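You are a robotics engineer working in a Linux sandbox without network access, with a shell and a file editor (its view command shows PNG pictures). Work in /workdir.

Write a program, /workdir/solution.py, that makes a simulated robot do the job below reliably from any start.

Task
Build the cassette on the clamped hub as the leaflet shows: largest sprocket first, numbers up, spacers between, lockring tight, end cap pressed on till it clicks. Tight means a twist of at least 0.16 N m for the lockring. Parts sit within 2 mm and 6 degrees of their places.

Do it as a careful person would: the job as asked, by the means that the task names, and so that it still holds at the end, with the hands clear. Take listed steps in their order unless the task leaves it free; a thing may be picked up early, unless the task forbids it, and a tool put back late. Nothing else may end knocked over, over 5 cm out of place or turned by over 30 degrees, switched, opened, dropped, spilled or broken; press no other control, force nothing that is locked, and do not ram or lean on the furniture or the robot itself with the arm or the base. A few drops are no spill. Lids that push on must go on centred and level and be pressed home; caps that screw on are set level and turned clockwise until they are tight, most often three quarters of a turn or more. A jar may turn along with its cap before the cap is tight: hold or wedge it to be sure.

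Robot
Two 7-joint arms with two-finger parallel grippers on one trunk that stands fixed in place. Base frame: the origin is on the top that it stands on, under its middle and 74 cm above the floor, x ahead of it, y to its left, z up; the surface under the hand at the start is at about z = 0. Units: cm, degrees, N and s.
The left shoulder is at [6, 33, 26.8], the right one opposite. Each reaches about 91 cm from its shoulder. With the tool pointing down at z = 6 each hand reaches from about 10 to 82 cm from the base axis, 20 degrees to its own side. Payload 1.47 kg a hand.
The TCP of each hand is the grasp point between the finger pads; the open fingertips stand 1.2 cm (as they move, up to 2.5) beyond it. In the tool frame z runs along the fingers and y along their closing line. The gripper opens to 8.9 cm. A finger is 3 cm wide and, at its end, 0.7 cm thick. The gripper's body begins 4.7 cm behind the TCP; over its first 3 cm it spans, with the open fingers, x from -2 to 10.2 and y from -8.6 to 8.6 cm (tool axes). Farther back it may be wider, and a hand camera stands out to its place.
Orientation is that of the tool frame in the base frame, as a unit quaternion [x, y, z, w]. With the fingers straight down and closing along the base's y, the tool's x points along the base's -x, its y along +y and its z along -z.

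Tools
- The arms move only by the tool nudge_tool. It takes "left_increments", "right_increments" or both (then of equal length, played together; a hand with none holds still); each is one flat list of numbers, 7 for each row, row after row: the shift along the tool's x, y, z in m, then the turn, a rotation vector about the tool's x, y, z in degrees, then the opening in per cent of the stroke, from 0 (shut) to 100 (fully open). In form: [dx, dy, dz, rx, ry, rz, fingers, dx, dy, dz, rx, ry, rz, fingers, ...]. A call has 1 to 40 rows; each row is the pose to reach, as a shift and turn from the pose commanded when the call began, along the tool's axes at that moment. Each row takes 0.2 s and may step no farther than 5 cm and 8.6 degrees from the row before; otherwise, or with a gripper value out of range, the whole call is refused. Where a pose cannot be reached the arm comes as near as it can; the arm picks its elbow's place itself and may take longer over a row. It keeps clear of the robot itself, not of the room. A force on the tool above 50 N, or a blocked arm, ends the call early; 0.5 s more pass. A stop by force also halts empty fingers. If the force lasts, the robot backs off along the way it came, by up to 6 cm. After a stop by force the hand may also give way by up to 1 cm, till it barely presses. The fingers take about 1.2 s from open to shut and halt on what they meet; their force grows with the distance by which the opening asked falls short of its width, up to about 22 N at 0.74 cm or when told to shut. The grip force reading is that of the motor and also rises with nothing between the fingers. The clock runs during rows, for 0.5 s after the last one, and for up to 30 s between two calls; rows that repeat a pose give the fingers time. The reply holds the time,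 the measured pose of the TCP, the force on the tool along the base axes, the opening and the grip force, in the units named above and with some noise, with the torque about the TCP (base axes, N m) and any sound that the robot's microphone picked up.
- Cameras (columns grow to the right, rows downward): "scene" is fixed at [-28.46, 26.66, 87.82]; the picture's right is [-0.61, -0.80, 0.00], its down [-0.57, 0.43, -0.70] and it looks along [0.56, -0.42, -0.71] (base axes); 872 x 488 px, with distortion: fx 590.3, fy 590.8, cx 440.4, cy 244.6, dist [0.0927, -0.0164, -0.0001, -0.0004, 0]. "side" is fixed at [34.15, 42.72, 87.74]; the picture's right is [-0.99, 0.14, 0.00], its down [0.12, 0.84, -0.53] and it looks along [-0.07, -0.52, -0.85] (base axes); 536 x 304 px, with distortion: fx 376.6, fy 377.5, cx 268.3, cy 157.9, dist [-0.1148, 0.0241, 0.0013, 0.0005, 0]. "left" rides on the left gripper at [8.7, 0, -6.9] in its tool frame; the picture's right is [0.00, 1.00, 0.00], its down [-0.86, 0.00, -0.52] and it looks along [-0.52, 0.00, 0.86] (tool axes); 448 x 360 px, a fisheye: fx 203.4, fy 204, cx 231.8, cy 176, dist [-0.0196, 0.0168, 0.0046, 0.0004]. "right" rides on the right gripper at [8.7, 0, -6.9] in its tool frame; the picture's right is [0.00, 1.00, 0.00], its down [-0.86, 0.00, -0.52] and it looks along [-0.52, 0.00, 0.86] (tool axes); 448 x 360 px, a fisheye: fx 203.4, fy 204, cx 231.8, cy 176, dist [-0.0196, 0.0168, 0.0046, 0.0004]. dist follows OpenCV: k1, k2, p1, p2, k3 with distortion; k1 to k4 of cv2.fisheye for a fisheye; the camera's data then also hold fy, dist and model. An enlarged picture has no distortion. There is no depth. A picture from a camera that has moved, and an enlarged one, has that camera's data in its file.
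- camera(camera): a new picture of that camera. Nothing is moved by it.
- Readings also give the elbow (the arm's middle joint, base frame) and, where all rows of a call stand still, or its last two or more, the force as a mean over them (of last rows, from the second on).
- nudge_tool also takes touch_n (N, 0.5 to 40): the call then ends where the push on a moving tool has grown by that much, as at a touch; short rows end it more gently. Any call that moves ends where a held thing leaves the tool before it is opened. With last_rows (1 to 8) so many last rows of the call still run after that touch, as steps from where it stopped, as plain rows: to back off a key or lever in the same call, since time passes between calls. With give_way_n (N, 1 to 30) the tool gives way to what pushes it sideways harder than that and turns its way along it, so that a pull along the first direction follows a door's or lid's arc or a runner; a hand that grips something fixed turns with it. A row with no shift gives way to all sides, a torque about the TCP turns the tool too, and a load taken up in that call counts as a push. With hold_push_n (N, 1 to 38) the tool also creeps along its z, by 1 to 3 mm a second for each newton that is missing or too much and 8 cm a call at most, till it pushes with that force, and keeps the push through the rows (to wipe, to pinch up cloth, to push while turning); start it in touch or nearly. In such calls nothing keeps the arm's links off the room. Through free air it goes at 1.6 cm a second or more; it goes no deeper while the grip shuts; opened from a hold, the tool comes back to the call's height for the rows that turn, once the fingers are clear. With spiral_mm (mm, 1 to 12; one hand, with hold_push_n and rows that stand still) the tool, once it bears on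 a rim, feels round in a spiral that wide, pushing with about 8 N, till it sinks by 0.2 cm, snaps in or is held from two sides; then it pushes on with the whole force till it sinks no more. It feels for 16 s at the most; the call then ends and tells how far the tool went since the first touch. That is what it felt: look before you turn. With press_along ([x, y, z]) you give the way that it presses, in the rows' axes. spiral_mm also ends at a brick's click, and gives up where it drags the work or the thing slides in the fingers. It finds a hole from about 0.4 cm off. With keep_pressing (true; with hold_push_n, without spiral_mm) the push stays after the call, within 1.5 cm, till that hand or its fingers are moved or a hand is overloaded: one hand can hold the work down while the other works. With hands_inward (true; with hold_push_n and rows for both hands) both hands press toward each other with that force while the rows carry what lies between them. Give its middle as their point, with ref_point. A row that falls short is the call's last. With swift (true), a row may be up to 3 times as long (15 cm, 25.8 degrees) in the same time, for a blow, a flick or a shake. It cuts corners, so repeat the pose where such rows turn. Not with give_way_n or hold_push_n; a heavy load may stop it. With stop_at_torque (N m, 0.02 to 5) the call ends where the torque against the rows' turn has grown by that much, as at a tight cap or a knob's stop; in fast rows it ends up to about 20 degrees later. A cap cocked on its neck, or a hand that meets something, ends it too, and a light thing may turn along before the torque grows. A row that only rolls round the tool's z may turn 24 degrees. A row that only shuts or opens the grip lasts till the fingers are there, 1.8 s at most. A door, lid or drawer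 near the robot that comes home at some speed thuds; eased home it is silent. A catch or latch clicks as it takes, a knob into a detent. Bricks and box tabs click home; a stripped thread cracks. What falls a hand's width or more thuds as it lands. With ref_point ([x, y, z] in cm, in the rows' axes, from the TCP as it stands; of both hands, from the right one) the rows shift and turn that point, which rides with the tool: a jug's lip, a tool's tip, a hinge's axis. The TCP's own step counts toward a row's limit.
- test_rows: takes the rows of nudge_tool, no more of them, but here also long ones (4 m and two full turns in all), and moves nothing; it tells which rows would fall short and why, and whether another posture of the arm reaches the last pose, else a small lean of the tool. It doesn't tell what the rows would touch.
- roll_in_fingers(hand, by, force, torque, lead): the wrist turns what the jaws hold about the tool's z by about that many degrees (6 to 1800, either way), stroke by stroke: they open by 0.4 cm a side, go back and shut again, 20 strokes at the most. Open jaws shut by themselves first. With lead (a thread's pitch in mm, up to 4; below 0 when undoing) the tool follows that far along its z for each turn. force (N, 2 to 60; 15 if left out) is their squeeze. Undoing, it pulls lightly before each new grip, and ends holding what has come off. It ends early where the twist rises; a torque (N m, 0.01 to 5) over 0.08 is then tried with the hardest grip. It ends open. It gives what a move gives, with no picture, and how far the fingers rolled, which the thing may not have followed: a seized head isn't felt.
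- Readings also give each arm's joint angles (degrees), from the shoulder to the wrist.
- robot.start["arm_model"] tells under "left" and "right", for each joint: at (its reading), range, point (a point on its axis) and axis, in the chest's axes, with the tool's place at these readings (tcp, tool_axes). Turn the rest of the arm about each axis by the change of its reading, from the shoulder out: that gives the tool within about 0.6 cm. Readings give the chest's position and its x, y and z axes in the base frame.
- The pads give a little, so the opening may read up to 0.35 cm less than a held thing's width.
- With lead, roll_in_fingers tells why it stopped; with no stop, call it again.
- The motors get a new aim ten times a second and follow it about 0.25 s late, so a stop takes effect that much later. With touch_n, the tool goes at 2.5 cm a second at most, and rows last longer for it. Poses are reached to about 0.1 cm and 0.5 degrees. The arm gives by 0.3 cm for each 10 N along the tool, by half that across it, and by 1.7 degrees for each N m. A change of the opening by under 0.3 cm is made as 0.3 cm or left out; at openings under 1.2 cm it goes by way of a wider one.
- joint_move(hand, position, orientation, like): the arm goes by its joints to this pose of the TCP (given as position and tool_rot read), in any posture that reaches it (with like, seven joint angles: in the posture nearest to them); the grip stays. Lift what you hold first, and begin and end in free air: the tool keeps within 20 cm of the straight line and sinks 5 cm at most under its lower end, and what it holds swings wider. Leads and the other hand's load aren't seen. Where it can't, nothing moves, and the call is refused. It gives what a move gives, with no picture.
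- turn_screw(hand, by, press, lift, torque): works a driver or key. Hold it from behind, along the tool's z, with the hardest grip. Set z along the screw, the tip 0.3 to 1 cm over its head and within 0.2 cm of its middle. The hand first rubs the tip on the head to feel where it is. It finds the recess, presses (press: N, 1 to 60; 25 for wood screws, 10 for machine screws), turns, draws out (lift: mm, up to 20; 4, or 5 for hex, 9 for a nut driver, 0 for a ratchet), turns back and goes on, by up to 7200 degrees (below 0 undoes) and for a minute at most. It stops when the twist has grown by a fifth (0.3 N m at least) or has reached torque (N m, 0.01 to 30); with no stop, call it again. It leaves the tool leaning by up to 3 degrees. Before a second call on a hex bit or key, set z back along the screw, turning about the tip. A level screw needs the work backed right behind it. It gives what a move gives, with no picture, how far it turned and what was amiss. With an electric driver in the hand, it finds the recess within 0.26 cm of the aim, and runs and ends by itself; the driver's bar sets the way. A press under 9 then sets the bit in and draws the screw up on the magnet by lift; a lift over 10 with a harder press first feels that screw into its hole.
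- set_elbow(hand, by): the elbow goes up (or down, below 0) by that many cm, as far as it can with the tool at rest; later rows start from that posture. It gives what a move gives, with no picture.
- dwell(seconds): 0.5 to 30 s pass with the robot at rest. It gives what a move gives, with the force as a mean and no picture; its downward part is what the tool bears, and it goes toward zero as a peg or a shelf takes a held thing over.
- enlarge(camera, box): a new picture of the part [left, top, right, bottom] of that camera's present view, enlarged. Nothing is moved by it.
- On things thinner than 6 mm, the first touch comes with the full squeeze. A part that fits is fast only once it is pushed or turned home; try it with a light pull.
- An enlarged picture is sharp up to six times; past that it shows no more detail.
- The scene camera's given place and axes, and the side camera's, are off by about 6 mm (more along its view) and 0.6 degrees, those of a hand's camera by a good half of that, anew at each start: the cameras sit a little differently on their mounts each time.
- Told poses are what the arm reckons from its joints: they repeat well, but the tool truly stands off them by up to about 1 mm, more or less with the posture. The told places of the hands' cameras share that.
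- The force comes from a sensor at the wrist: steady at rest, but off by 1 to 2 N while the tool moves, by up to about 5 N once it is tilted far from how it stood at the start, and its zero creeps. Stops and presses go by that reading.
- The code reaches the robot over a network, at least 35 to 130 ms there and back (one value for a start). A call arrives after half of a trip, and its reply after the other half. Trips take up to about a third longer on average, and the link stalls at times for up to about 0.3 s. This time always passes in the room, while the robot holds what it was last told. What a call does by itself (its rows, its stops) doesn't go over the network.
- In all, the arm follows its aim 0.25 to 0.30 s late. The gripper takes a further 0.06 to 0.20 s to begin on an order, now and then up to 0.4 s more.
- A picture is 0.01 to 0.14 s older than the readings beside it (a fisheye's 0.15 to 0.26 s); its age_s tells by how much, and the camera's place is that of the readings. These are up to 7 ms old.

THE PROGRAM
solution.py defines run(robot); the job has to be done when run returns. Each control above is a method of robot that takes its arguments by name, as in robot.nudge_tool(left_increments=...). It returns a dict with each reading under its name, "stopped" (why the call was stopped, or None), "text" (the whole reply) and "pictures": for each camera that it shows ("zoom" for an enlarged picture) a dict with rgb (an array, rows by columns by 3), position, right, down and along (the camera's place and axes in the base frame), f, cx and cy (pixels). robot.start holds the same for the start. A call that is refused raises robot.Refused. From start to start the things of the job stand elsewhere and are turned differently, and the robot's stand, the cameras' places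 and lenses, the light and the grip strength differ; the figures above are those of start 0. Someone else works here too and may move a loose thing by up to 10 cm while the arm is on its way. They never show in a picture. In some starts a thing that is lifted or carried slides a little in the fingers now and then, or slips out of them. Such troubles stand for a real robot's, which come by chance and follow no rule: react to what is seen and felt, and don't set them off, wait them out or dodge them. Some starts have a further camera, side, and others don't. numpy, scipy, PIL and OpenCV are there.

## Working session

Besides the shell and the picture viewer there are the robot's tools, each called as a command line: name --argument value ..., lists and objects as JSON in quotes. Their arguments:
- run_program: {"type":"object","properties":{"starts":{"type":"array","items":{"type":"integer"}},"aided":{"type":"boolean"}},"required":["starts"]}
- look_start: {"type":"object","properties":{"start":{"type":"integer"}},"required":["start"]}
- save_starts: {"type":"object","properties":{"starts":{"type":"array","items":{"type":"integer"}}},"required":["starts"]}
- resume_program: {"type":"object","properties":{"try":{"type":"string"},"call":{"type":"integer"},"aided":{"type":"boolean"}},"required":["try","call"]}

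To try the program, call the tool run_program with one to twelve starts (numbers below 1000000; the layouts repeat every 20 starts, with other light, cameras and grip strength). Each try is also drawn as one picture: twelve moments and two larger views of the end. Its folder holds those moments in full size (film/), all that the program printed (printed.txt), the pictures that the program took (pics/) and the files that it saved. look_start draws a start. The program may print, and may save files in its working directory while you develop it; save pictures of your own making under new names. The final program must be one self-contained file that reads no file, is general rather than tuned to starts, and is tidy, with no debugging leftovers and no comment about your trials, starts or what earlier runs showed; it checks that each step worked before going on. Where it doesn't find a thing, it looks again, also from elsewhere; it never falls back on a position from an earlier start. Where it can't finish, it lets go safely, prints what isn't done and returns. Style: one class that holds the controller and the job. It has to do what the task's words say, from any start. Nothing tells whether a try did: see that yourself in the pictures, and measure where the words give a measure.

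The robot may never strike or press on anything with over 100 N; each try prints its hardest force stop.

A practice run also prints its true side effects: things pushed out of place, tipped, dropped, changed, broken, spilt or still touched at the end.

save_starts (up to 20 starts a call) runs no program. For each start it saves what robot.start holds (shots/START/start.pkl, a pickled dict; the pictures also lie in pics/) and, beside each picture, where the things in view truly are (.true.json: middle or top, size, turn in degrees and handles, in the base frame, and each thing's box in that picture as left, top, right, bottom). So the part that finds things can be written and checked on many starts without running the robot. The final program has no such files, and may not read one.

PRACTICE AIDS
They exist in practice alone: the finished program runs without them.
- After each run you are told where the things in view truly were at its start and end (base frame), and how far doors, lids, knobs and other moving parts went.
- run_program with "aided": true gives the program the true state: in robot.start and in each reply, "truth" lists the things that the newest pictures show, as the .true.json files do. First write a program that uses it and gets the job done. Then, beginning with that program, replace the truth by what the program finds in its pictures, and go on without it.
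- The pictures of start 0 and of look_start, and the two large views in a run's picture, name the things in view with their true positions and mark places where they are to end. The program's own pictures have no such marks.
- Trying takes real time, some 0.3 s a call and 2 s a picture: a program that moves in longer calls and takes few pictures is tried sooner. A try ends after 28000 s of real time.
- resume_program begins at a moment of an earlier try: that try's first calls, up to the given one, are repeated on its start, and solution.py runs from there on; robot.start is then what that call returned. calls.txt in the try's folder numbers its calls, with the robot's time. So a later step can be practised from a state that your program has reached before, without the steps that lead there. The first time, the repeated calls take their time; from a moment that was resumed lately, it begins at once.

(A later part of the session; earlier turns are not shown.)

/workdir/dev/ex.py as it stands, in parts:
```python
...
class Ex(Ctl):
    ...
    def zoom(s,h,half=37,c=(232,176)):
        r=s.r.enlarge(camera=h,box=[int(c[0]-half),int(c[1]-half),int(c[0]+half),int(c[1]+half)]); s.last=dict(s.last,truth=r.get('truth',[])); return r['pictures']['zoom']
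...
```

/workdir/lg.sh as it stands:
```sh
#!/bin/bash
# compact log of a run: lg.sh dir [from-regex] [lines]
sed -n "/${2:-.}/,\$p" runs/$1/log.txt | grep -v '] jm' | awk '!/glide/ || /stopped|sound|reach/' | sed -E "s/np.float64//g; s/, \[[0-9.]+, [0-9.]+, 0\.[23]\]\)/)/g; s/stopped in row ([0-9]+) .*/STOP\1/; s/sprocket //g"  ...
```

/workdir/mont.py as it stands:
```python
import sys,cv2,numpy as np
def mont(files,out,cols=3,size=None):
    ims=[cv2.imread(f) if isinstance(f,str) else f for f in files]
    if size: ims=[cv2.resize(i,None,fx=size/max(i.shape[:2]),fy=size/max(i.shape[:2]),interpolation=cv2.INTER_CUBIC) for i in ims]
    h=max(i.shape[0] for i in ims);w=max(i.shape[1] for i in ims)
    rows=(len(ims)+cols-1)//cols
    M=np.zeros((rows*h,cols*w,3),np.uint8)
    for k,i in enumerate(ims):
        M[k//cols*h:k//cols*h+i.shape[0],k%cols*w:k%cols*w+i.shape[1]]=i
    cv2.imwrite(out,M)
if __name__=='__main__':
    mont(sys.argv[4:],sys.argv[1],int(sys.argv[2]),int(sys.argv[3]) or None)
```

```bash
                        return self.take_round(name, [top + sight * rise / sight[2]])
        raise RuntimeError(f"the {name} is not to be seen")

    def twist_held(self, hand):
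        """The twist in N m that the gripped lockring bears when the fingers try to turn it on."""
        self.grip(hand, 0)
        slack, twists = self.reading[hand + "_moment"][2], []
        for _ in range(4):
            p, axes = self.aim[hand]
            self.glide(hand, [(p, turn(UP, -2) @ axes)], spin=1, rest=2)
            twists.append(self.reading[hand + "_moment"][2] - slack)
        self.grip(hand, 5.2)
        self.log('twists', np.array(twists))  #DBG
        return np.median(twists)

    def fit_lockring(self):
        hand = self.nearer_hand()
        if "lockring" not in self.placed:
            hand, offset, held = self.take_loose("lockring")
            self.set_round(hand, "lockring", offset, held, 17.0, LOCKRING_SET, 6)
        self.park(OTHER[hand])
        self.grip(hand, 5.2)
        tracks = self.hub_tracks(hand, (22, 20, 17))
        track = tracks[self.go(hand, tracks)]
        self.glide(hand, track[1:2])
        axis, axes = self.find_stack(hand), track[0][1]
        for n in range(5):
            tips = level(axis, max(LOCKRING_SET - 0.2 * n, LOCKRING_TIGHT + 0.1) - 0.7)
            self.glide(hand, [(tips + UP * finger_reach(3.8), axes)], opening=5.2, touch_n=5)
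            reply = self.robot.roll_in_fingers(hand=hand, by=720, lead=1.0, torque=0.22)
            self.take_in(hand, reply)
            self.log('roll', reply['fingers rolled'], reply['stopped'], reply['text'].split('strokes')[1][:150], self.pose(hand)[0])  #DBG
            axes = upright(bearing_of(self.aim[hand][1][:, 0]))
            if reply["fingers rolled"] < 715 or n == 4:
                self.glide(hand, [(tips + UP * finger_reach(3.8), axes)], opening=5.2, touch_n=5)
                if self.twist_held(hand) > 0.185:
                    break
        else:
            raise RuntimeError("the lockring does not come tight")
        self.shift(hand, 4 * UP)
        if self.press(hand, LOCKRING_TIGHT, 2.5) > 0.2:
            raise RuntimeError("the lockring is tight but not down on the sprockets")

    def fit_cap(self):
        hand = self.nearer_hand()
        if "end cap" not in self.placed:
            hand, offset, held = self.take_loose("end cap")
            self.heard = ""
            self.set_round(hand, "end cap", offset, held, 18.6, CAP_HOME + 0.6, 9)
        for force in (18, 24, 30):
            if self.press(hand, CAP_HOME, 0.3, force) < 0.25 and ("snap" in self.heard or "click" in self.heard):
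                return
        raise RuntimeError("the end cap does not click home")
E
cat > src/pb_job.py <<'E'

    # ------------------------------------------------------------------ the job

    def clear_hands(self):
        """Draws both hands clear of the work and puts down whatever they hold."""
        for hand in sorted(HANDS, key=lambda hand: not self.opening[hand]):
            with suppress(RuntimeError, self.robot.Refused):
                if not self.opening[hand] and self.clearance(hand, self.joints(hand))[0] < 2:
                    self.shift(hand, 5 * UP, step=1.5)
                    self.log('lifted clear')  #DBG
                if not self.opening[hand] and hand in self.source:
                    self.put_back(hand)
            with suppress(RuntimeError, self.robot.Refused):
                self.back_off(hand)
                self.park(hand)
        self.carried = None

    def persist(self, name, step):
        """Tries a step until it has worked; tells whether it did."""
        for attempt in range(6):
            try:
                self.log('STEP', name)  #DBG
                step()
                return True
            except (RuntimeError, self.robot.Refused) as trouble:
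                print(f"{name}: {trouble}")
                self.log('TROUBLE', name, trouble)  #DBG
                self.on_trouble()  #DBG
                self.clear_hands()
        return False

    def on_trouble(self):  #DBG
        pass  #DBG

    def steps(self):
        steps = [("survey", self.survey)]
        for k, (teeth, _) in enumerate(PLATES):
            steps.append((f"{teeth}-tooth sprocket" if teeth else "spoke guard", partial(self.fit_plate, k)))
            if 0 < k < len(PLATES) - 1:
                steps.append((f"spacer {k}", partial(self.fit_spacer, k)))
        return steps + [("lockring", self.fit_lockring), ("end cap", self.fit_cap)]

    def build(self):
        steps = self.steps()
        while steps and self.persist(*steps[0]):
            steps.pop(0)
            self.checkpoint(len(steps))  #DBG
        self.clear_hands()
        print("Not done: " + ", ".join(name for name, _ in steps) if steps else "The cassette is built.")

    def checkpoint(self, n):  #DBG
        import pickle  #DBG
        d = {k: v for k, v in self.__dict__.items() if k not in ('robot', 'reading', 'log', 'wide')}  #DBG
        d['last'] = {k: v for k, v in self.reading.items() if k not in ('pictures', 'truth')}  #DBG
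        d['first'] = {**d['last'], 'pictures': {h: {**self.robot.start['pictures'][h], 'rgb': np.zeros((360, 448, 0), np.uint8)} for h in HANDS}}  #DBG
        pickle.dump(d, open(f'left{n}.pkl', 'wb'))  #DBG


def run(robot):
    CassetteBuilder(robot).build()
E
python3 - <<'E'
def sub(f,a,b,n=1):
    s=open(f).read(); assert s.count(a)>=1,(f,a); open(f,'w').write(s.replace(a,b) if n==0 else s.replace(a,b,n))
sub('/workdir/src/p0_head.py','from contextlib import suppress\n','from contextlib import suppress\nfrom functools import partial\nfrom itertools import islice\n')
sub('/workdir/src/p0b_parts.py','RACK_HALF, RACK_TOP','FEED_BEARINGS = range(50, 101, 10)\nRACK_HALF, RACK_TOP')
sub('/workdir/src/p2_init.py','        self.hub = None\n','        self.wide = []\n        self.searches = 0\n        self.hub = None\n')
E
./mk.sh; python3 -m pyflakes solution.py 2>&1 | head; wc solution.py; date
```

```text
python3.13: No module named pyflakes
 1446  9816 78972 solution.py
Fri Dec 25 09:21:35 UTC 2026
```

run_program --starts '[101,104]'

```text
start 101: the program ran to its end; ended at 979 s after 808 calls; force stops 0; side effects: none; picture: runs/033_start101/film.png
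truly, at the start (base frame, cm): spoke guard middle [40.5, -13.3, 7.7], turned -86.0 degrees; shiny thirty-two-tooth sprocket middle [40.0, 34.8, 7.3], turned -88.0 degrees; sprocket spacer middle [20.8, 23.5, 2.7], turned -92.0 degrees; shiny twenty-eight-tooth sprocket middle [35.7, -13.6, 6.5], turned -86.0 degrees; sprocket spacer middle [22.4, -1.2, 2.7], turned -83.0 degrees; shiny twenty-five-tooth sprocket middle [30.4, 34.4, 5.9], turned -88.0 degrees; sprocket spacer middle [27.2, 23.4, 2.7], turned -92.0 degrees; shiny twenty-two-tooth sprocket middle [35.1, 34.6, 5.3], turned -88.0 degrees; sprocket spacer middle [28.8, -0.4, 2.7], turned -83.0 degrees; shiny twenty-tooth sprocket middle [26.1, -14.2, 4.9], turned -86.0 degrees; sprocket spacer middle [33.6, 23.2, 2.7], turned -92.0 degrees; shiny eighteen-tooth sprocket middle [25.5, 34.2, 4.5], turned -88.0 degrees; sprocket spacer middle [35.1, 0.4, 2.7], turned -83.0 degrees; shiny sixteen-tooth sprocket middle [30.8, -13.9, 4.1], turned -86.0 degrees; sprocket spacer middle [40.0, 23.0, 2.7], turned -92.0 degrees; shiny fourteen-tooth sprocket middle [20.7, 33.9, 3.7], turned -88.0 degrees
truly, at the end (base frame, cm): spoke guard middle [30.8, 11.0, 10.4], turned -11.0 degrees; shiny thirty-two-tooth sprocket middle [30.8, 11.0, 10.9], turned -10.0 degrees; sprocket spacer middle [30.8, 11.1, 12.8], turned 170.0 degrees; shiny twenty-eight-tooth sprocket middle [30.8, 11.0, 11.3], turned -10.0 degrees; sprocket spacer middle [30.8, 11.0, 11.5], turned -63.0 degrees; shiny twenty-five-tooth sprocket middle [30.8, 11.0, 11.8], turned -10.0 degrees; sprocket spacer middle [30.8, 11.0, 13.2], turned -110.0 degrees; shiny twenty-two-tooth sprocket middle [30.8, 11.0, 12.2], turned -10.0 degrees; sprocket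 spacer middle [30.8, 11.0, 14.1], turned -64.0 degrees; shiny twenty-tooth sprocket middle [30.8, 11.0, 12.6], turned -170.0 degrees; sprocket spacer middle [30.8, 11.0, 12.4], turned -109.0 degrees; shiny eighteen-tooth sprocket middle [30.8, 11.0, 13.0], turned -50.0 degrees; sprocket spacer middle [30.8, 11.0, 13.6], turned -61.0 degrees; shiny sixteen-tooth sprocket middle [30.8, 11.0, 13.4], turned -10.0 degrees; sprocket spacer middle [30.8, 11.0, 11.1], turned -111.0 degrees; shiny fourteen-tooth sprocket middle [30.8, 11.0, 13.9], turned -130.0 degrees
lockring: the lockring is not where it was seen
lockring: the lockring is not where it was seen
lockring: the lockring is not where it was seen
lockring: the lockring is not where it was seen
lockring: the lockring is not where it was seen
lockring: the lockring is not where it was seen
Not done: lockring, end cap

start 104: the program ran to its end; ended at 1020 s after 708 calls; force stops 0; side effects: none; picture: runs/033_start104/film.png
truly, at the start (base frame, cm): spoke guard middle [47.5, -8.3, 7.7], turned -91.0 degrees; shiny thirty-two-tooth sprocket middle [45.1, 41.0, 7.3], turned -90.0 degrees; sprocket spacer middle [25.8, 27.0, 2.7], turned -84.0 degrees; shiny twenty-eight-tooth sprocket middle [42.6, -8.2, 6.5], turned -91.0 degrees; sprocket spacer middle [23.6, 5.1, 2.7], turned -86.0 degrees; shiny twenty-five-tooth sprocket middle [35.5, 41.0, 5.9], turned -90.0 degrees; sprocket spacer middle [32.2, 27.7, 2.7], turned -84.0 degrees; shiny twenty-two-tooth sprocket middle [40.2, 41.0, 5.3], turned -90.0 degrees; sprocket spacer middle [30.0, 5.6, 2.7], turned -86.0 degrees; shiny twenty-tooth sprocket middle [33.0, -8.1, 4.9], turned -91.0 degrees; sprocket spacer middle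 [38.5, 28.4, 2.7], turned -84.0 degrees; shiny eighteen-tooth sprocket middle [30.6, 41.0, 4.5], turned -90.0 degrees; sprocket spacer middle [36.4, 6.0, 2.7], turned -86.0 degrees; shiny sixteen-tooth sprocket middle [37.7, -8.1, 4.1], turned -91.0 degrees; sprocket spacer middle [44.9, 29.0, 2.7], turned -84.0 degrees; shiny fourteen-tooth sprocket middle [25.8, 41.0, 3.7], turned -90.0 degrees
truly, at the end (base frame, cm): spoke guard middle [35.8, 16.0, 10.4], turned 179.0 degrees; shiny thirty-two-tooth sprocket middle [35.8, 16.0, 10.9], turned 30.0 degrees; sprocket spacer middle [25.8, 27.0, 2.7], turned -84.0 degrees; shiny twenty-eight-tooth sprocket middle [36.5, 15.8, 14.2], turned 26.0 degrees; sprocket spacer middle [23.6, 5.1, 2.7], turned -86.0 degrees; shiny twenty-five-tooth sprocket middle [35.5, 41.0, 5.9], turned -90.0 degrees; sprocket spacer middle [32.2, 27.7, 2.7], turned -84.0 degrees; shiny twenty-two-tooth sprocket middle [40.2, 41.0, 5.3], turned -90.0 degrees; sprocket spacer middle [30.0, 5.6, 2.7], turned -86.0 degrees; shiny twenty-tooth sprocket middle [33.0, -8.1, 4.9], turned -91.0 degrees; sprocket spacer middle [38.5, 28.4, 2.7], turned -84.0 degrees; shiny eighteen-tooth sprocket middle [30.6, 41.0, 4.5], turned -90.0 degrees; sprocket spacer middle [36.4, 6.0, 2.7], turned -86.0 degrees; shiny sixteen-tooth sprocket middle [37.7, -8.1, 4.1], turned -91.0 degrees; sprocket spacer middle [35.8, 16.0, 11.1], turned -102.0 degrees; shiny fourteen-tooth sprocket middle [25.8, 41.0, 3.7], turned -90.0 degrees
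28-tooth sprocket: the plate does not go home
28-tooth sprocket: the plate does not go home
28-tooth sprocket: the plate does not go home
28-tooth sprocket: the plate does not go home
28-tooth sprocket: the plate does not go home
28-tooth sprocket: the plate does not go home
Not done: 28-tooth sprocket, spacer 2, 25-tooth sprocket, spacer 3, 22-tooth sprocket, spacer 4, 20-tooth sprocket, spacer 5, 18-tooth sprocket, spacer 6, 16-tooth sprocket, spacer 7, 14-tooth sprocket, spacer 8, 12-tooth sprocket, lockring, end cap
```

```bash
cd /workdir; ./lg.sh 033_start101 . 400 150 | grep -v "STEP\|send\|] stack\|glide\|bare hub" | awk 'NR<=42 || /lockring|loose/' | head -70
```

```text
[22] calib right [0.01, 0.13, -0.19, 0.02, 0.04, -0.15, 30.78, 11.12] 20.0 8 23
[32] calib left [0.01, -0.09, 0.26, -0.15, 0.29, -0.06, 30.74, 11.17] 19.89 8 21
[36] rack [29.84, 34.37, 2.0] 2.48 0.47
[41] rack [30.43, 34.37, 2.0] 2.35 0.47
[45] rack [30.82, -13.68, 2.0] 3.21 0.39
[50] rack [30.9, -13.69, 2.0] 3.26 0.52
[50] racked [8, 6, 3, 4, 1, 9, 5, 7, 2, 0] [1.3600000143051147, 1.2400000095367432, 1.3799999952316284, 1.4500000476837158, 1.3600000143051147, 1.6299
[55] hold 0 left (0, 1)
[55] standing 0 [40.51, -13.22, 7.77] [0.06, -0.07, 0.07] [-0.0, -0.02, -0.05] [0.05, -0.1, -0.0] 0.56
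[72] in hand 0 slide [0.05, 0.09, -0.02] [0.13, -0.24, -0.13] 0.84
[72] feed 0 [-0.03, 0.06, 17.42] 0.0
[75] in hand 0 slide [-0.01, 0.01, -0.05] [0.04, -0.01, -0.01] 0.85
[75] feed 0 [-0.06, -0.03, 15.72] 0.0
[94] press 10.52 0.1 None
[102] hold 1 left (0, 1)
[102] standing 1 [39.92, 34.87, 7.27] [-0.04, 0.1, -0.02] [0.01, -0.07, 0.22] [-0.22, 0.03, 0.01] 0.78
[120] in hand 1 slide [0.1, -0.01, -0.01] [0.39, -0.05, -0.22] 0.8
[120] feed 1 [0.03, 0.07, 17.27] -0.07
[123] in hand 1 slide [-0.03, -0.01, -0.01] [0.01, 0.01, 0.18] 0.79
[123] feed 1 [-0.03, -0.03, 15.72] -0.09
[141] press 10.98 0.11 None
[151] take spacer right 0 40 [39.92, 23.12, 2.7] [-0.01, -0.03, -0.15] 0.88
[163] in hand spacer slide [0.05, -0.02, -0.07] [0.18, -0.26] 0.88
[168] set spacer 0.1 0.03 [-0.2, 0.3, 0.1]
[171] spacer lies [-0.01, -0.01, 0.0] 0.55
[178] press 11.24 0.09 None
[190] hold 2 left (0, 1)
[190] standing 2 [35.62, -13.5, 6.45] [0.04, -0.07, -0.04] [0.02, -0.16, 0.25] [-0.25, 0.1, 0.01] 0.8
[208] in hand 2 slide [0.07, 0.02, -0.07] [0.44, 0.13, -0.03] 0.72
[208] feed 2 [-0.01, 0.04, 17.34] -0.12
[211] in hand 2 slide [0.01, 0.04, -0.03] [0.61, 0.01, 0.03] 0.67
[211] feed 2 [-0.04, -0.0, 15.74] -0.12
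[215] in hand 2 slide [0.0, 0.01, 0.02] [-0.08, -0.01, 0.25] 0.63
[215] feed 2 [-0.09, -0.05, 15.67] 0.05
[218] in hand 2 slide [0.03, -0.02, -0.0] [0.25, 0.09, -0.13] 0.65
[218] feed 2 [0.02, -0.07, 15.56] -0.34
[238] press 11.42 0.08 None
[252] take spacer left 0 200 [22.36, -1.04, 2.75] [0.04, 0.03, -0.1] 0.9
[263] in hand spacer slide [-0.02, 0.12, 0.02] [0.13, -0.4] 0.89
[268] set spacer -0.02 0.08 [-0.5, 0.5, 0.9]
[270] spacer lies [-0.05, -0.08, 0.0] 0.6
[277] press 11.67 -0.03 None
[851] loose lockring [([13.5, 11.2, 1.2], 1.0)]
[860] take lockring right 0 60 [13.69, 11.24, 1.49] [0.15, 0.05, 0.09] 0.35
[860] TROUBLE lockring the lockring is not where it was seen
[870] loose lockring [([13.1, 10.8, 0.3], 1.0)]
[880] take lockring left 0 180 [13.47, 11.18, 1.51] [-0.02, 0.0, 0.11] 0.4
[880] TROUBLE lockring the lockring is not where it was seen
[893] loose lockring [([13.1, 11.6, 0.0], 1.0)]
[906] take lockring right 0 60 [13.66, 11.22, 1.46] [0.11, -0.0, 0.06] 0.35
[906] TROUBLE lockring the lockring is not where it was seen
[917] loose lockring [([13.5, 11.1, 1.1], 1.0)]
[927] take lockring right 0 60 [13.66, 11.19, 1.47] [0.11, 0.0, 0.07] 0.42
[927] TROUBLE lockring the lockring is not where it was seen
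[938] loose lockring [([13.5, 11.3, 1.0], 1.0)]
[949] take lockring right 0 60 [13.72, 11.23, 1.39] [0.16, 0.01, -0.01] 0.46
[949] TROUBLE lockring the lockring is not where it was seen
[959] loose lockring [([13.4, 11.2, 1.5], 0.38)]
[962] loose lockring [([13.5, 11.2, 1.2], 1.0)]
[973] take lockring right 0 60 [13.7, 11.22, 1.49] [0.16, 0.04, 0.09] 0.4
[973] TROUBLE lockring the lockring is not where it was seen
```

```bash
cd /workdir; ./lg.sh 033_start104 "STEP 28" 40 230
```

```text
[189] STEP 28-tooth sprocket
[189] send {'left': 83, 'right': 103}
[193] hold 2 left (0, -1)
[193] standing 2 [42.61, -8.01, 6.41] [0.03, 0.03, -0.08] [-0.01, -0.23, -0.11] [0.11, 0.16, -0.0] 0.7
[201] REFUSED left [-85.8, 17.65, 80.31, 133.12, 48.68, 84.19, 134.05] it found no way there; nothing moved
[211] in hand 2 slide [-0.2, -0.02, -0.05] [-0.41, -0.08, -0.16] 0.72
[211] feed 2 [0.15, 0.12, 17.26] -0.25
[214] in hand 2 slide [0.03, -0.04, -0.0] [-0.57, -0.01, 0.17] 0.68
[214] feed 2 [-0.02, -0.01, 15.71] -0.27
[215] glide left [36.49, 21.03, 14.15] err [0.02, 0.02, 1.23] w 0.15 F [0.2, -0.7, 0.0] STOP5
[218] in hand 2 slide [0.04, -0.03, 0.07] [-0.25, -0.01, -0.1] 0.66
[218] feed 2 [-0.03, -0.04, 15.63] -0.19
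[219] glide left [36.54, 21.09, 14.18] err [-0.05, -0.03, 1.33] w 0.15 F [0.3, -0.7, 0.0] STOP4
[221] in hand 2 slide [-0.05, 0.06, -0.08] [0.13, 0.08, -0.44] 0.67
[221] feed 2 [0.11, 0.11, 15.52] 0.0
[222] glide left [36.48, 21.02, 14.26] err [0.07, -0.01, 1.23] w 0.15 F [0.4, -0.2, 1.5] STOP4
[225] in hand 2 slide [0.01, -0.0, 0.03] [-0.09, -0.11, 0.24] 0.66
[225] feed 2 [0.01, 0.05, 15.63] -0.03
[226] glide left [36.49, 21.03, 14.32] err [-0.01, -0.01, 1.33] w 0.15 F [0.4, -0.7, 0.9] STOP4
[240] glide right [35.77, 16.07, 13.46] err [-0.03, 0.04, 3.61] w 3.87 F [-0.1, -0.4, 1.1] STOP6
[242] press 11.42 3.25 None
[245] REFUSED right [-48.47, -49.76, 97.48, 93.44, 20.18, 69.82, 71.13] it found no way there; nothing moved
[245] REFUSED right [-48.47, -49.76, 97.48, 93.44, 20.18, 69.82, 71.13] it found no way there; nothing moved
[245] REFUSED right [-48.47, -49.76, 97.48, 93.44, 20.18, 69.82, 71.13] it found no way there; nothing moved
[245] REFUSED right [-48.47, -49.76, 97.48, 93.44, 20.18, 69.82, 71.13] it found no way there; nothing moved
[245] REFUSED right [-48.47, -49.76, 97.48, 93.44, 20.18, 69.82, 71.13] it found no way there; nothing moved
[245] station fails right [-48.47, -49.76, 97.48, 93.44, 20.18, 69.82, 71.13] 18.91
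[248] on hub 2 [-0.16, -0.08, 2.18] [0.08, 9.19] 1.71 0.19
[257] glide right [35.77, 16.07, 13.4] err [-0.0, 0.08, 3.68] w 3.87 F [-0.3, -0.2, 0.9] STOP7
[265] glide right [35.87, 16.06, 13.4] err [0.07, 0.03, 3.67] w 3.84 F [-0.3, -0.3, 1.0] STOP4
[267] press 11.42 3.25 (array([0., 0., 0.]), 12)
[272] on hub 2 [-0.05, -0.18, 2.01] [-0.78, 2.45] -9.64 0.16
[279] glide right [35.77, 16.07, 13.34] err [-0.0, 0.01, 3.92] w 3.93 F [0.1, -0.2, 1.4] STOP6
[287] glide right [35.85, 16.12, 13.34] err [0.08, -0.06, 3.92] w 3.93 F [-0.4, -0.2, 0.9] STOP4
[288] press 11.42 3.44 (array([0., 0., 0.]), -12)
[293] on hub 2 [-0.11, -0.14, 2.23] [0.91, 3.27] 1.28 0.18
[301] glide right [35.77, 16.07, 13.28] err [-0.0, 0.05, 4.0] w 3.93 F [0.0, -0.6, 1.0] STOP6
[310] glide right [35.85, 16.1, 13.28] err [0.0, 0.02, 4.06] w 3.93 F [0.7, -0.1, 1.9] STOP4
[311] press 11.42 3.52 (array([0., 0., 0.]), 12)
[316] on hub 2 [0.26, 0.25, -0.32] [-1.74, 1.52] -16.95 0.19
```

```bash
cd /workdir; for d in 033_start101 033_start104; do ls -l --time-style=full-iso runs/$d/pics | sed -n '2p;$p' | awk '{print $7,$9}';  ls -l --time-style=full-iso runs/$d/*.pkl runs/$d/log.txt runs/$d/film.png | awk '{print $7,$9}' | sort | sed -n '1p;$p'; ls runs/$d/pics/*.png | wc -l;  awk '{print $4}' runs/$d/calls.txt | sort | uniq -c | tr '\n' ' '; done; python3 - <<'E'
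import glob
print([f[-12:] for f in sorted(glob.glob('/workdir/runs/033_start104/pics/*zoom.png'))][28:48])
E
ls runs/033_start101/pics | sed 's/^[0-9]*_//' | sort | uniq -c
```

```text
00:00:00.000000000 000_left.json
00:00:00.000000000 864_zoom.png
00:00:00.000000000 runs/033_start101/film.png
09:59:46.208620467 runs/033_start101/log.txt
113
    109 enlarge     185 joint_move     440 nudge_tool      64 test_rows 00:00:00.000000000 000_left.json
00:00:00.000000000 767_zoom.png
00:00:00.000000000 runs/033_start104/film.png
09:52:41.718614319 runs/033_start104/log.txt
71
     67 enlarge     138 joint_move     448 nudge_tool      47 test_rows ['210_zoom.png', '214_zoom.png', '219_zoom.png', '244_zoom.png', '261_zoom.png', '277_zoom.png', '292_zoom.png', '308_zoom.png', '325_zoom.png', '338_zoom.png', '353_zoom.png', '368_zoom.png', '383_zoom.png', '398_zoom.png', '413_zoom.png', '426_zoom.png', '440_zoom.png', '455_zoom.png', '472_zoom.png', '487_zoom.png']
      1 left.json
      1 left.png
      1 right.json
      1 right.png
      1 scene.json
      1 scene.png
      1 side.json
      1 side.png
    109 zoom.json
    109 zoom.png
```

```bash
cd /workdir; python3 - <<'E'
import cv2,glob
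from mont import mont
F=sorted(glob.glob('/workdir/runs/033_start104/pics/*zoom.png'))
ims=[]
for f in [F[27],F[28],F[30],F[31]]:
    im=cv2.imread(f); print(f,im.shape); ims.append(cv2.resize(im[124:324,124:324] if f!=F[31] else im,(600,600),interpolation=cv2.INTER_CUBIC))
mont(ims,'v/a.png',2)
E
```

```text
/workdir/runs/033_start104/pics/206_zoom.png (448, 448, 3)
/workdir/runs/033_start104/pics/210_zoom.png (448, 448, 3)
/workdir/runs/033_start104/pics/219_zoom.png (448, 448, 3)
/workdir/runs/033_start104/pics/244_zoom.png (448, 448, 3)
```

View /workdir/v/a.png

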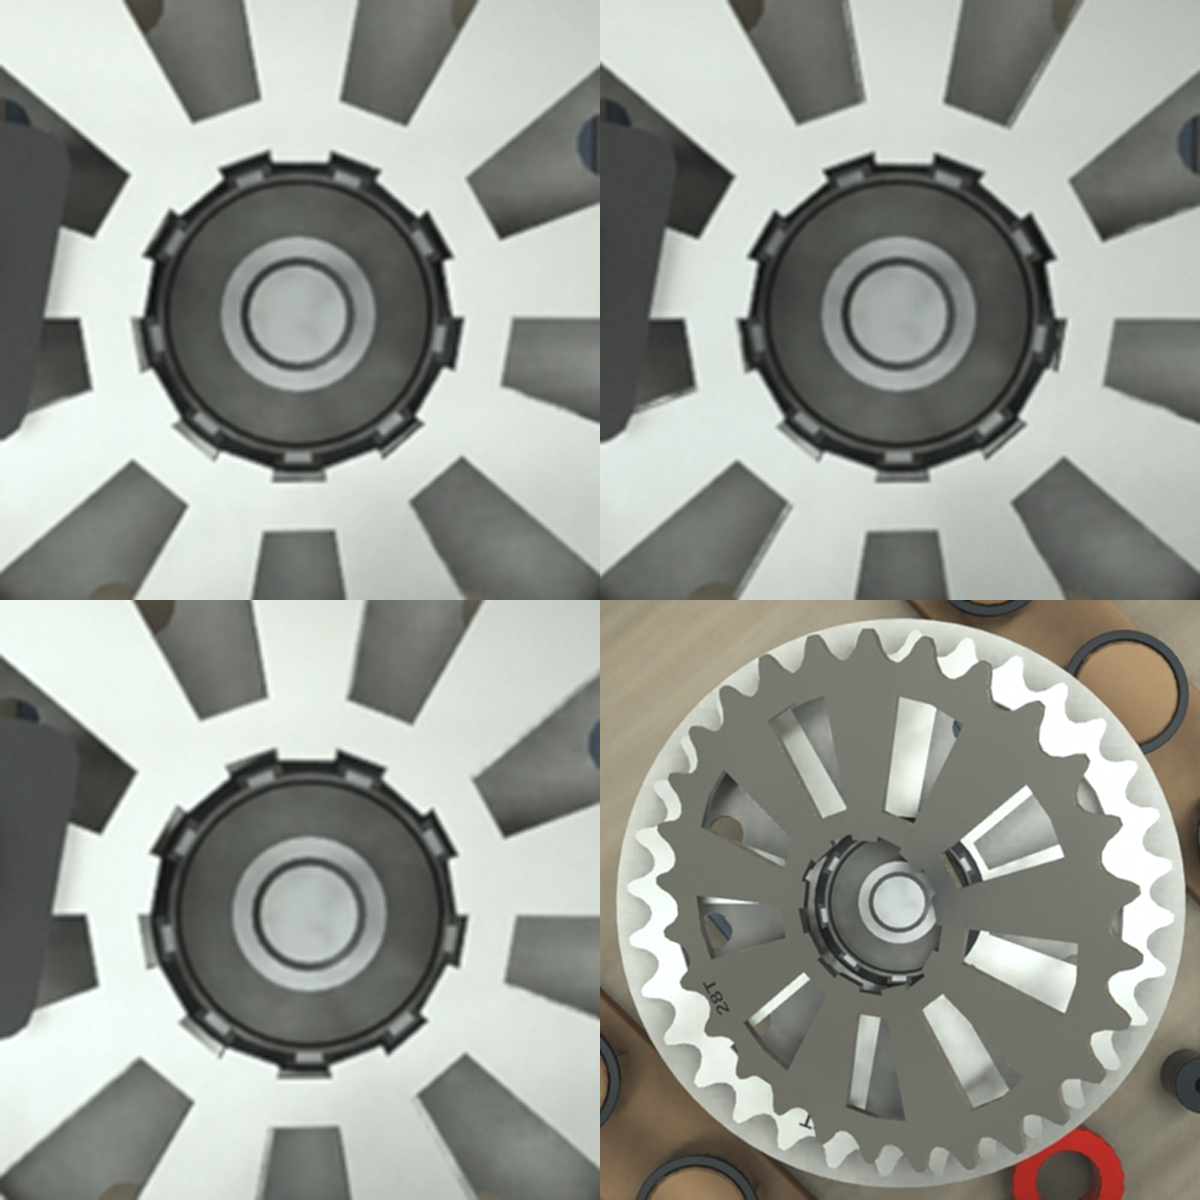

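```bash
cd /workdir && wc -l src/*.py && cat mk.sh && cat src/p0_head.py src/p0b_parts.py src/p1_util.py src/p1b_shapes.py src/p2_init.py
```

```text
   45 src/p0_head.py
   21 src/p0b_parts.py
   66 src/p1_util.py
   79 src/p1b_shapes.py
   45 src/p2_init.py
  151 src/p3_arm.py
  162 src/p4_move.py
   68 src/p5_pic.py
   87 src/p6_fit.py
  141 src/p7_find.py
   97 src/p8_survey.py
  253 src/p9_plate.py
  171 src/pa_ring.py
   60 src/pb_job.py
 1446 total
#!/bin/bash
cd /workdir; cat src/p*.py > dev/sol.py; cat dev/sol.py "$@" > solution.py; python3 -m py_compile solution.py
"""Builds a nine-speed cassette on a clamped hub.

Sprockets are pinched by their faces and fed onto the splines from the side while the other hand's camera watches
from above. Spacers, lockring and end cap are taken by their rims and lined up with the carrying hand's own camera.
Lengths are in cm and angles in degrees; a pose is a pair (position, rotation matrix) in the base frame.
"""
from contextlib import suppress
from functools import partial
from itertools import islice

import cv2
import numpy as np
from scipy.optimize import least_squares, linear_sum_assignment
from scipy.spatial.transform import Rotation

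HANDS = ("left", "right")
OTHER = {"left": "right", "right": "left"}
UP, LEVEL, ORIGIN = np.array([0.0, 0.0, 1.0]), np.eye(3), np.zeros(3)
STROKE, NO_LOAD = 8.9, np.zeros((0, 4))

# The right arm with all joints at zero, from the foot of its column; the left arm is its mirror image.
FOOT = np.array([6.0, -33.0, 0.0])
JOINT_POINTS = [(0, 0, 26.8), (0, 0, 26.8), (0, 0, 56.1), (5.25, 0, 56.1), (-2.5, 0, 90.35), (-2.5, 0, 90.35),
                (-10.1, 0, 100.05)]
JOINT_AXES = [(0, 0, 1), (0, 1, 0)] * 3 + [(0, 0, 1)]
JOINT_RANGE = np.array([(-175, 175), (-116, 118), (-175, 175), (-3, 181), (-175, 175), (-95, 178), (-175, 175)], float)
ZERO_TCP = (-10.1, 0, 115.03)
ZERO_TOOL = np.diag([-1.0, -1.0, 1.0])
REST = np.array([-35, -40, 0, 115, 0, 105, 0], float)
CAMERA_PLACE = np.array([8.7, 0.0, -6.9])
CAMERA_AXES = np.array([[0, 1, 0], [-0.8555, 0, -0.5178], [-0.5178, 0, 0.8555]]).T

# Balls that wrap the robot: (link, x, y, z, radius) for an arm, (x, y, z, radius) for a gripper and the mast.
ARM_BALLS = np.array([
    (1, 0, 0, 21, 5.3), (1, 0, -1, 27, 5.8),
    (2, 0, 8.5, 26.8, 5.6), (2, 0, 9, 33, 5.2), (2, 0, 6, 39.5, 5.2), (2, 0, 0.5, 42.5, 5.2), (3, 0, 0, 49, 4.9),
    (3, 5.25, 0.5, 56.1, 5.2), (4, 5.25, -8, 56.1, 5), (4, 1, -8.5, 61.5, 4.8), (4, -2.5, -6, 67, 4.8),
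    (4, -2.5, -0.5, 69, 4.8), (5, -2.5, 0, 75, 4.4), (5, -2.5, -2, 81, 4.4), (5, -2.5, -7, 84.5, 4.2),
    (5, -2.5, -7, 90.35, 4.4), (6, -2.5, 0.5, 90.35, 4.5), (6, -10.1, 0, 89, 4.5), (6, -10.1, 0, 95, 4.3)])
GRIPPER_BALLS = np.array([(0, 0, -15.5, 4.3), (0, 0, -11.5, 4.4), (0, 2.2, -7.6, 3.3), (0, -2.2, -7.6, 3.3),
                          (9.1, 0, -8.2, 2.1), (5.5, 0, -10.5, 1.2), (-4.2, 0, -10, 2.7)])
COLUMNS = [(np.array([6.0, y, 8.5]), UP, 6.4, 8.5) for y in (33, -33)]
MAST_BALLS = np.array([(0, 0, 2, 4.8), (3.5, 0, 8.5, 3.2), (-1, 0, 8.5, 3.4), (-8, 0, 8.5, 3.4), (-18, 0, 74, 5),
                       (-19, 0, 82, 7), (-15, 0, 90, 9)] + [(1.24 - 0.26 * z, 0, z, 2.8) for z in range(13, 70, 4)])

# The plates in their order: teeth (0 for the spoke guard) and outer radius.
PLATES = [(0, 7.1)] + [(n, 0.635 / np.sin(np.pi / n) + 0.22) for n in (32, 28, 25, 22, 20, 18, 16, 14, 12)]
PLATE_THICK, SPLINE_PITCH, FEED_TILT, FIRST_SMALL = 0.18, 40, 8, 6
FEED_BEARINGS = range(50, 101, 10)
RACK_HALF, RACK_TOP, SLOT_FLOOR, SLOT_PITCH = (11.55, 5.65), 2.0, 0.6, 4.83
SPACER_RADIUS, SPACER_BORE, SPACER_THICK, PEG_RADIUS, PEG_TOP = 2.1, 1.8, 0.255, 1.72, 2.85
FLANGE_RADIUS, FLANGE_TOP, SHOULDER_TOP, BODY_TOP, AXLE_TOP = 3.1, 10.3, 10.8, 14.6, 16.2

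# Mixes of the logarithms of red, green and blue.
GREY = np.array([1, 1, 1], np.float32) / 3
BLUE = np.array([-1, 0, 1], np.float32)
RED = np.array([1, -0.5, -0.5], np.float32)
EITHER = np.array([GREY, BLUE])

# The round parts: outer radius, radius of the hole that shows, height of the wall that shows, the mix of colours in
# which they look dark, the height of their top where they are kept, and how far under it the fingertips go.
ROUND = {"spacer": (SPACER_RADIUS, SPACER_BORE, 0.2, GREY, PEG_TOP, 1.1),
         "lockring": (1.87, 1.17, 0.9, -RED, 1.4, 1.0),
         "end cap": (0.95, 0, 2.0, GREY, 2.0, 1.35)}
LOCKRING_SET, LOCKRING_TIGHT, CAP_HOME = 15.9, 15.3, 16.7


def unit(v):
    return np.asarray(v, float) / np.linalg.norm(v, axis=-1, keepdims=True)


def heading(angle):
    """Level unit vectors at these angles from the base's x axis."""
    a = np.radians(angle)
    return np.stack([np.cos(a), np.sin(a), 0 * a], -1)


def turn(axis, angle):
    return Rotation.from_rotvec(np.asarray(axis, float) * angle, degrees=True).as_matrix()


def tool_frame(along, closing):
    """The tool's axes for fingers that point this way and close along that line."""
    return np.column_stack([np.cross(closing, along), closing, along])


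def upright(bearing):
    """The tool's axes with the fingers straight down and the camera toward this bearing."""
    return tool_frame(-UP, np.cross(heading(bearing), UP))


def bearing_of(v):
    return np.degrees(np.arctan2(v[1], v[0]))


def wrap(angle, period):
    return (angle + period / 2) % period - period / 2


def finger_reach(width):
    """How far the fingertips stand beyond the TCP at this opening."""
    return np.sqrt(30.25 - (width / 2 - 0.89) ** 2) - 2.99


def share_of(found):
    return found[-1]


def level(xy, z):
    return np.array([xy[0], xy[1], z], float)


def drum_gap(centres, radii, drums):
    """The least gap between each set of balls and cylinders given as (middle, axis, radius, half height)."""
    gap = np.full(len(centres), np.inf)
    for middle, axis, radius, half in drums:
        along = (centres - middle) @ axis
        across = np.sqrt(np.maximum(((centres - middle) ** 2).sum(2) - along ** 2, 0))
        away = np.hypot(np.maximum(np.abs(along) - half, 0), np.maximum(across - radius, 0))
        gap = np.minimum(gap, (away - radii).min(1))
    return gap


def seat(k):
    """The height of a plate's middle on the hub."""
    return SHOULDER_TOP + (k - 1) * (PLATE_THICK + SPACER_THICK) + PLATE_THICK / 2 if k else FLANGE_TOP + 0.125



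def rim_width(k):
    """A sprocket's width between two flat fingers that each bear on two teeth."""
    return 2 * PLATES[k][1] * np.cos(np.pi / PLATES[k][0])
def outline(points):
    """A closed line as short strokes. Each stroke has the darker side on its left, seen from above."""
    return np.stack([points, np.roll(points, -1, 0)], 1)


def circle(middle, radius, count=48):
    return outline(middle + radius * heading(np.arange(count) * 360 / count))


def sample(image, pixels):
    flat = np.asarray(pixels, np.float32).reshape(-1, 2)
    rows = -(-len(flat) // 4096)
    grid = np.resize(flat, (rows, 4096, 2)) if rows > 1 else flat[None]
    values = cv2.remap(image, grid, None, cv2.INTER_LINEAR, borderValue=(np.nan,) * 4)
    return values.reshape(-1, *image.shape[2:])[:len(flat)].reshape(pixels.shape[:-1] + image.shape[2:])


def bore_shape():
    """A sprocket's splined bore, with a notch along x."""
    corners = [(-20, 1.623), (-9.7, 1.648), (-9.4, 1.774), (-3, 1.752), (3, 1.752), (9.4, 1.774), (9.7, 1.648)]
    angles, radii = np.transpose([(a + k, r) for k in range(0, 360, SPLINE_PITCH) for a, r in corners])
    return outline(heading(angles) * radii[:, None])


def rim_shape(k):
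    """The outer edge of a plate, with a gap between two teeth along y."""
    teeth, radius = PLATES[k]
    if not teeth:
        return circle(np.zeros(3), radius, 120)
    steps, drops = (0, 0.2, 0.3, 0.41, 0.59, 0.7, 0.8), (0.58, 0.48, 0.3, 0.03, 0.03, 0.3, 0.48)
    angles = 90 + 360 * (np.arange(teeth)[:, None] + steps).ravel() / teeth
    return outline(heading(angles) * (radius - np.tile(drops, teeth))[:, None])


def polygon(corners, pieces):
    return outline(np.vstack([np.linspace(a, b, pieces, endpoint=False) for a, b in outline(np.asarray(corners))]))


def plate_shape(k):
    """All edges of a plate, each with the metal on its left."""
    teeth, radius = PLATES[k]
    if teeth:
        radii = np.array([2.31, radius - 1.2, radius - 1.17, radius - 1.2, 2.31])[:, None]
        holes = [bore_shape()] + [polygon(radii * heading(a + np.array([-9.6, -9.6, 0, 9.6, 9.6])), 3)
                                  for a in range(0, 360, SPLINE_PITCH) if teeth >= 20]
    else:
        holes = [circle(np.zeros(3), 2.04)] + [circle(4.7 * heading(a), 0.45, 12) for a in range(0, 360, 30)]
    return np.vstack([rim_shape(k)] + [hole[:, ::-1] for hole in holes])


def flanks(shape, eye):
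    """Which strokes of a level shape top a wall that faces the eye."""
    return (np.cross(shape[:, 1] - shape[:, 0], UP) * (eye - shape.mean(1))).sum(1) > 0


def silhouette(shape, height, eye):
    """The outline of a body whose upper face is this shape."""
    return shape - flanks(shape, eye)[:, None, None] * UP * height


def plate_edges(k, eye):
    """The edges of a plate's near face, and those of its far face that show."""
    shape, toward = plate_shape(k), UP * np.sign(eye[2]) * PLATE_THICK / 2
    return np.vstack([shape + toward, shape[flanks(shape, eye)] - toward])


def round_edges(name, eye, hole=True):
    """The outline of a round part about the middle of its top."""
    radius, bore, wall = ROUND[name][:3]
    rings = [circle(ORIGIN, radius)] + [circle(ORIGIN, bore)[:, ::-1]] * (hole and name == "spacer")
    return silhouette(np.vstack(rings), wall, eye)



def grid(half, step):
    ticks = np.arange(-half, half + step / 2, step)
    return np.stack([*np.meshgrid(ticks, ticks, indexing="ij"), np.zeros((len(ticks),) * 2)], -1)


class CassetteBuilder:
    def __init__(self, robot):
        self.robot = robot
        self.reading = robot.start
        self.rng = np.random.default_rng(1)
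        self.aim = {hand: self.pose(hand) for hand in HANDS}
        self.opening = {hand: STROKE for hand in HANDS}
        self.load = {hand: NO_LOAD for hand in HANDS}
        self.source = {}
        self.heard = ""
        self.mount = {hand: np.zeros(6) for hand in HANDS}
        self.wide = []
        self.searches = 0
        self.hub = None
        self.axis = {}
        self.phase = 0.0
        self.racked = {}
        self.spacers = []
        self.carried = None
        self.stacked = {}
        self.placed = set()
        self.boxes = self.room(np.array([26.0, 0, 0]), clutter=17)

    def log(self, *items):  #DBG
        print(f"[{self.reading['t']:.0f}]", *[np.round(i, 2).tolist() if isinstance(i, (np.ndarray, float, np.floating)) else i for i in items], file=open("log.txt", "a"))  #DBG

    @staticmethod
    def room(hub, clutter=3.0):
        """Boxes round the bench top, the leaflets that lean behind the hub, the wall and the kits to both sides."""
        lean, square = turn([0, 1, 0], 33), np.eye(3)
        return [(hub + [0, 0, -40], square, np.array([150, 150, 40])),
                (hub + [10, 0, 0], square, np.array([26, 150, clutter])),
                (hub + [14, 0, 0] + lean @ [10, 0, 15], lean, np.array([10, 150, 15])),
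                (hub + [41, 0, 50], square, np.array([8, 150, 60])),
                (hub + [3, -49, 0], square, np.array([10, 14, 11])),
                (hub + [3, 50, 0], square, np.array([10, 14, 8]))]

    def drums(self):
        """Cylinders round the hub, its stack and the racked plates: (middle, axis, radius, half height)."""
        drums = [(p, axes[:, 2], PLATES[k][1], 0.1) for k, (p, axes) in self.racked.items() if k != self.carried]
        if self.hub is not None:
            drums += [(level(self.hub, 8.0), UP, 1.8, 8.0), (level(self.hub, 5.5), UP, 7.1 if self.stacked else 3.3, 5.5)]
            drums += [(level(self.hub, 12.0), UP, 4.5, 0.8)] * (len(self.stacked) > 6)
        return drums
```

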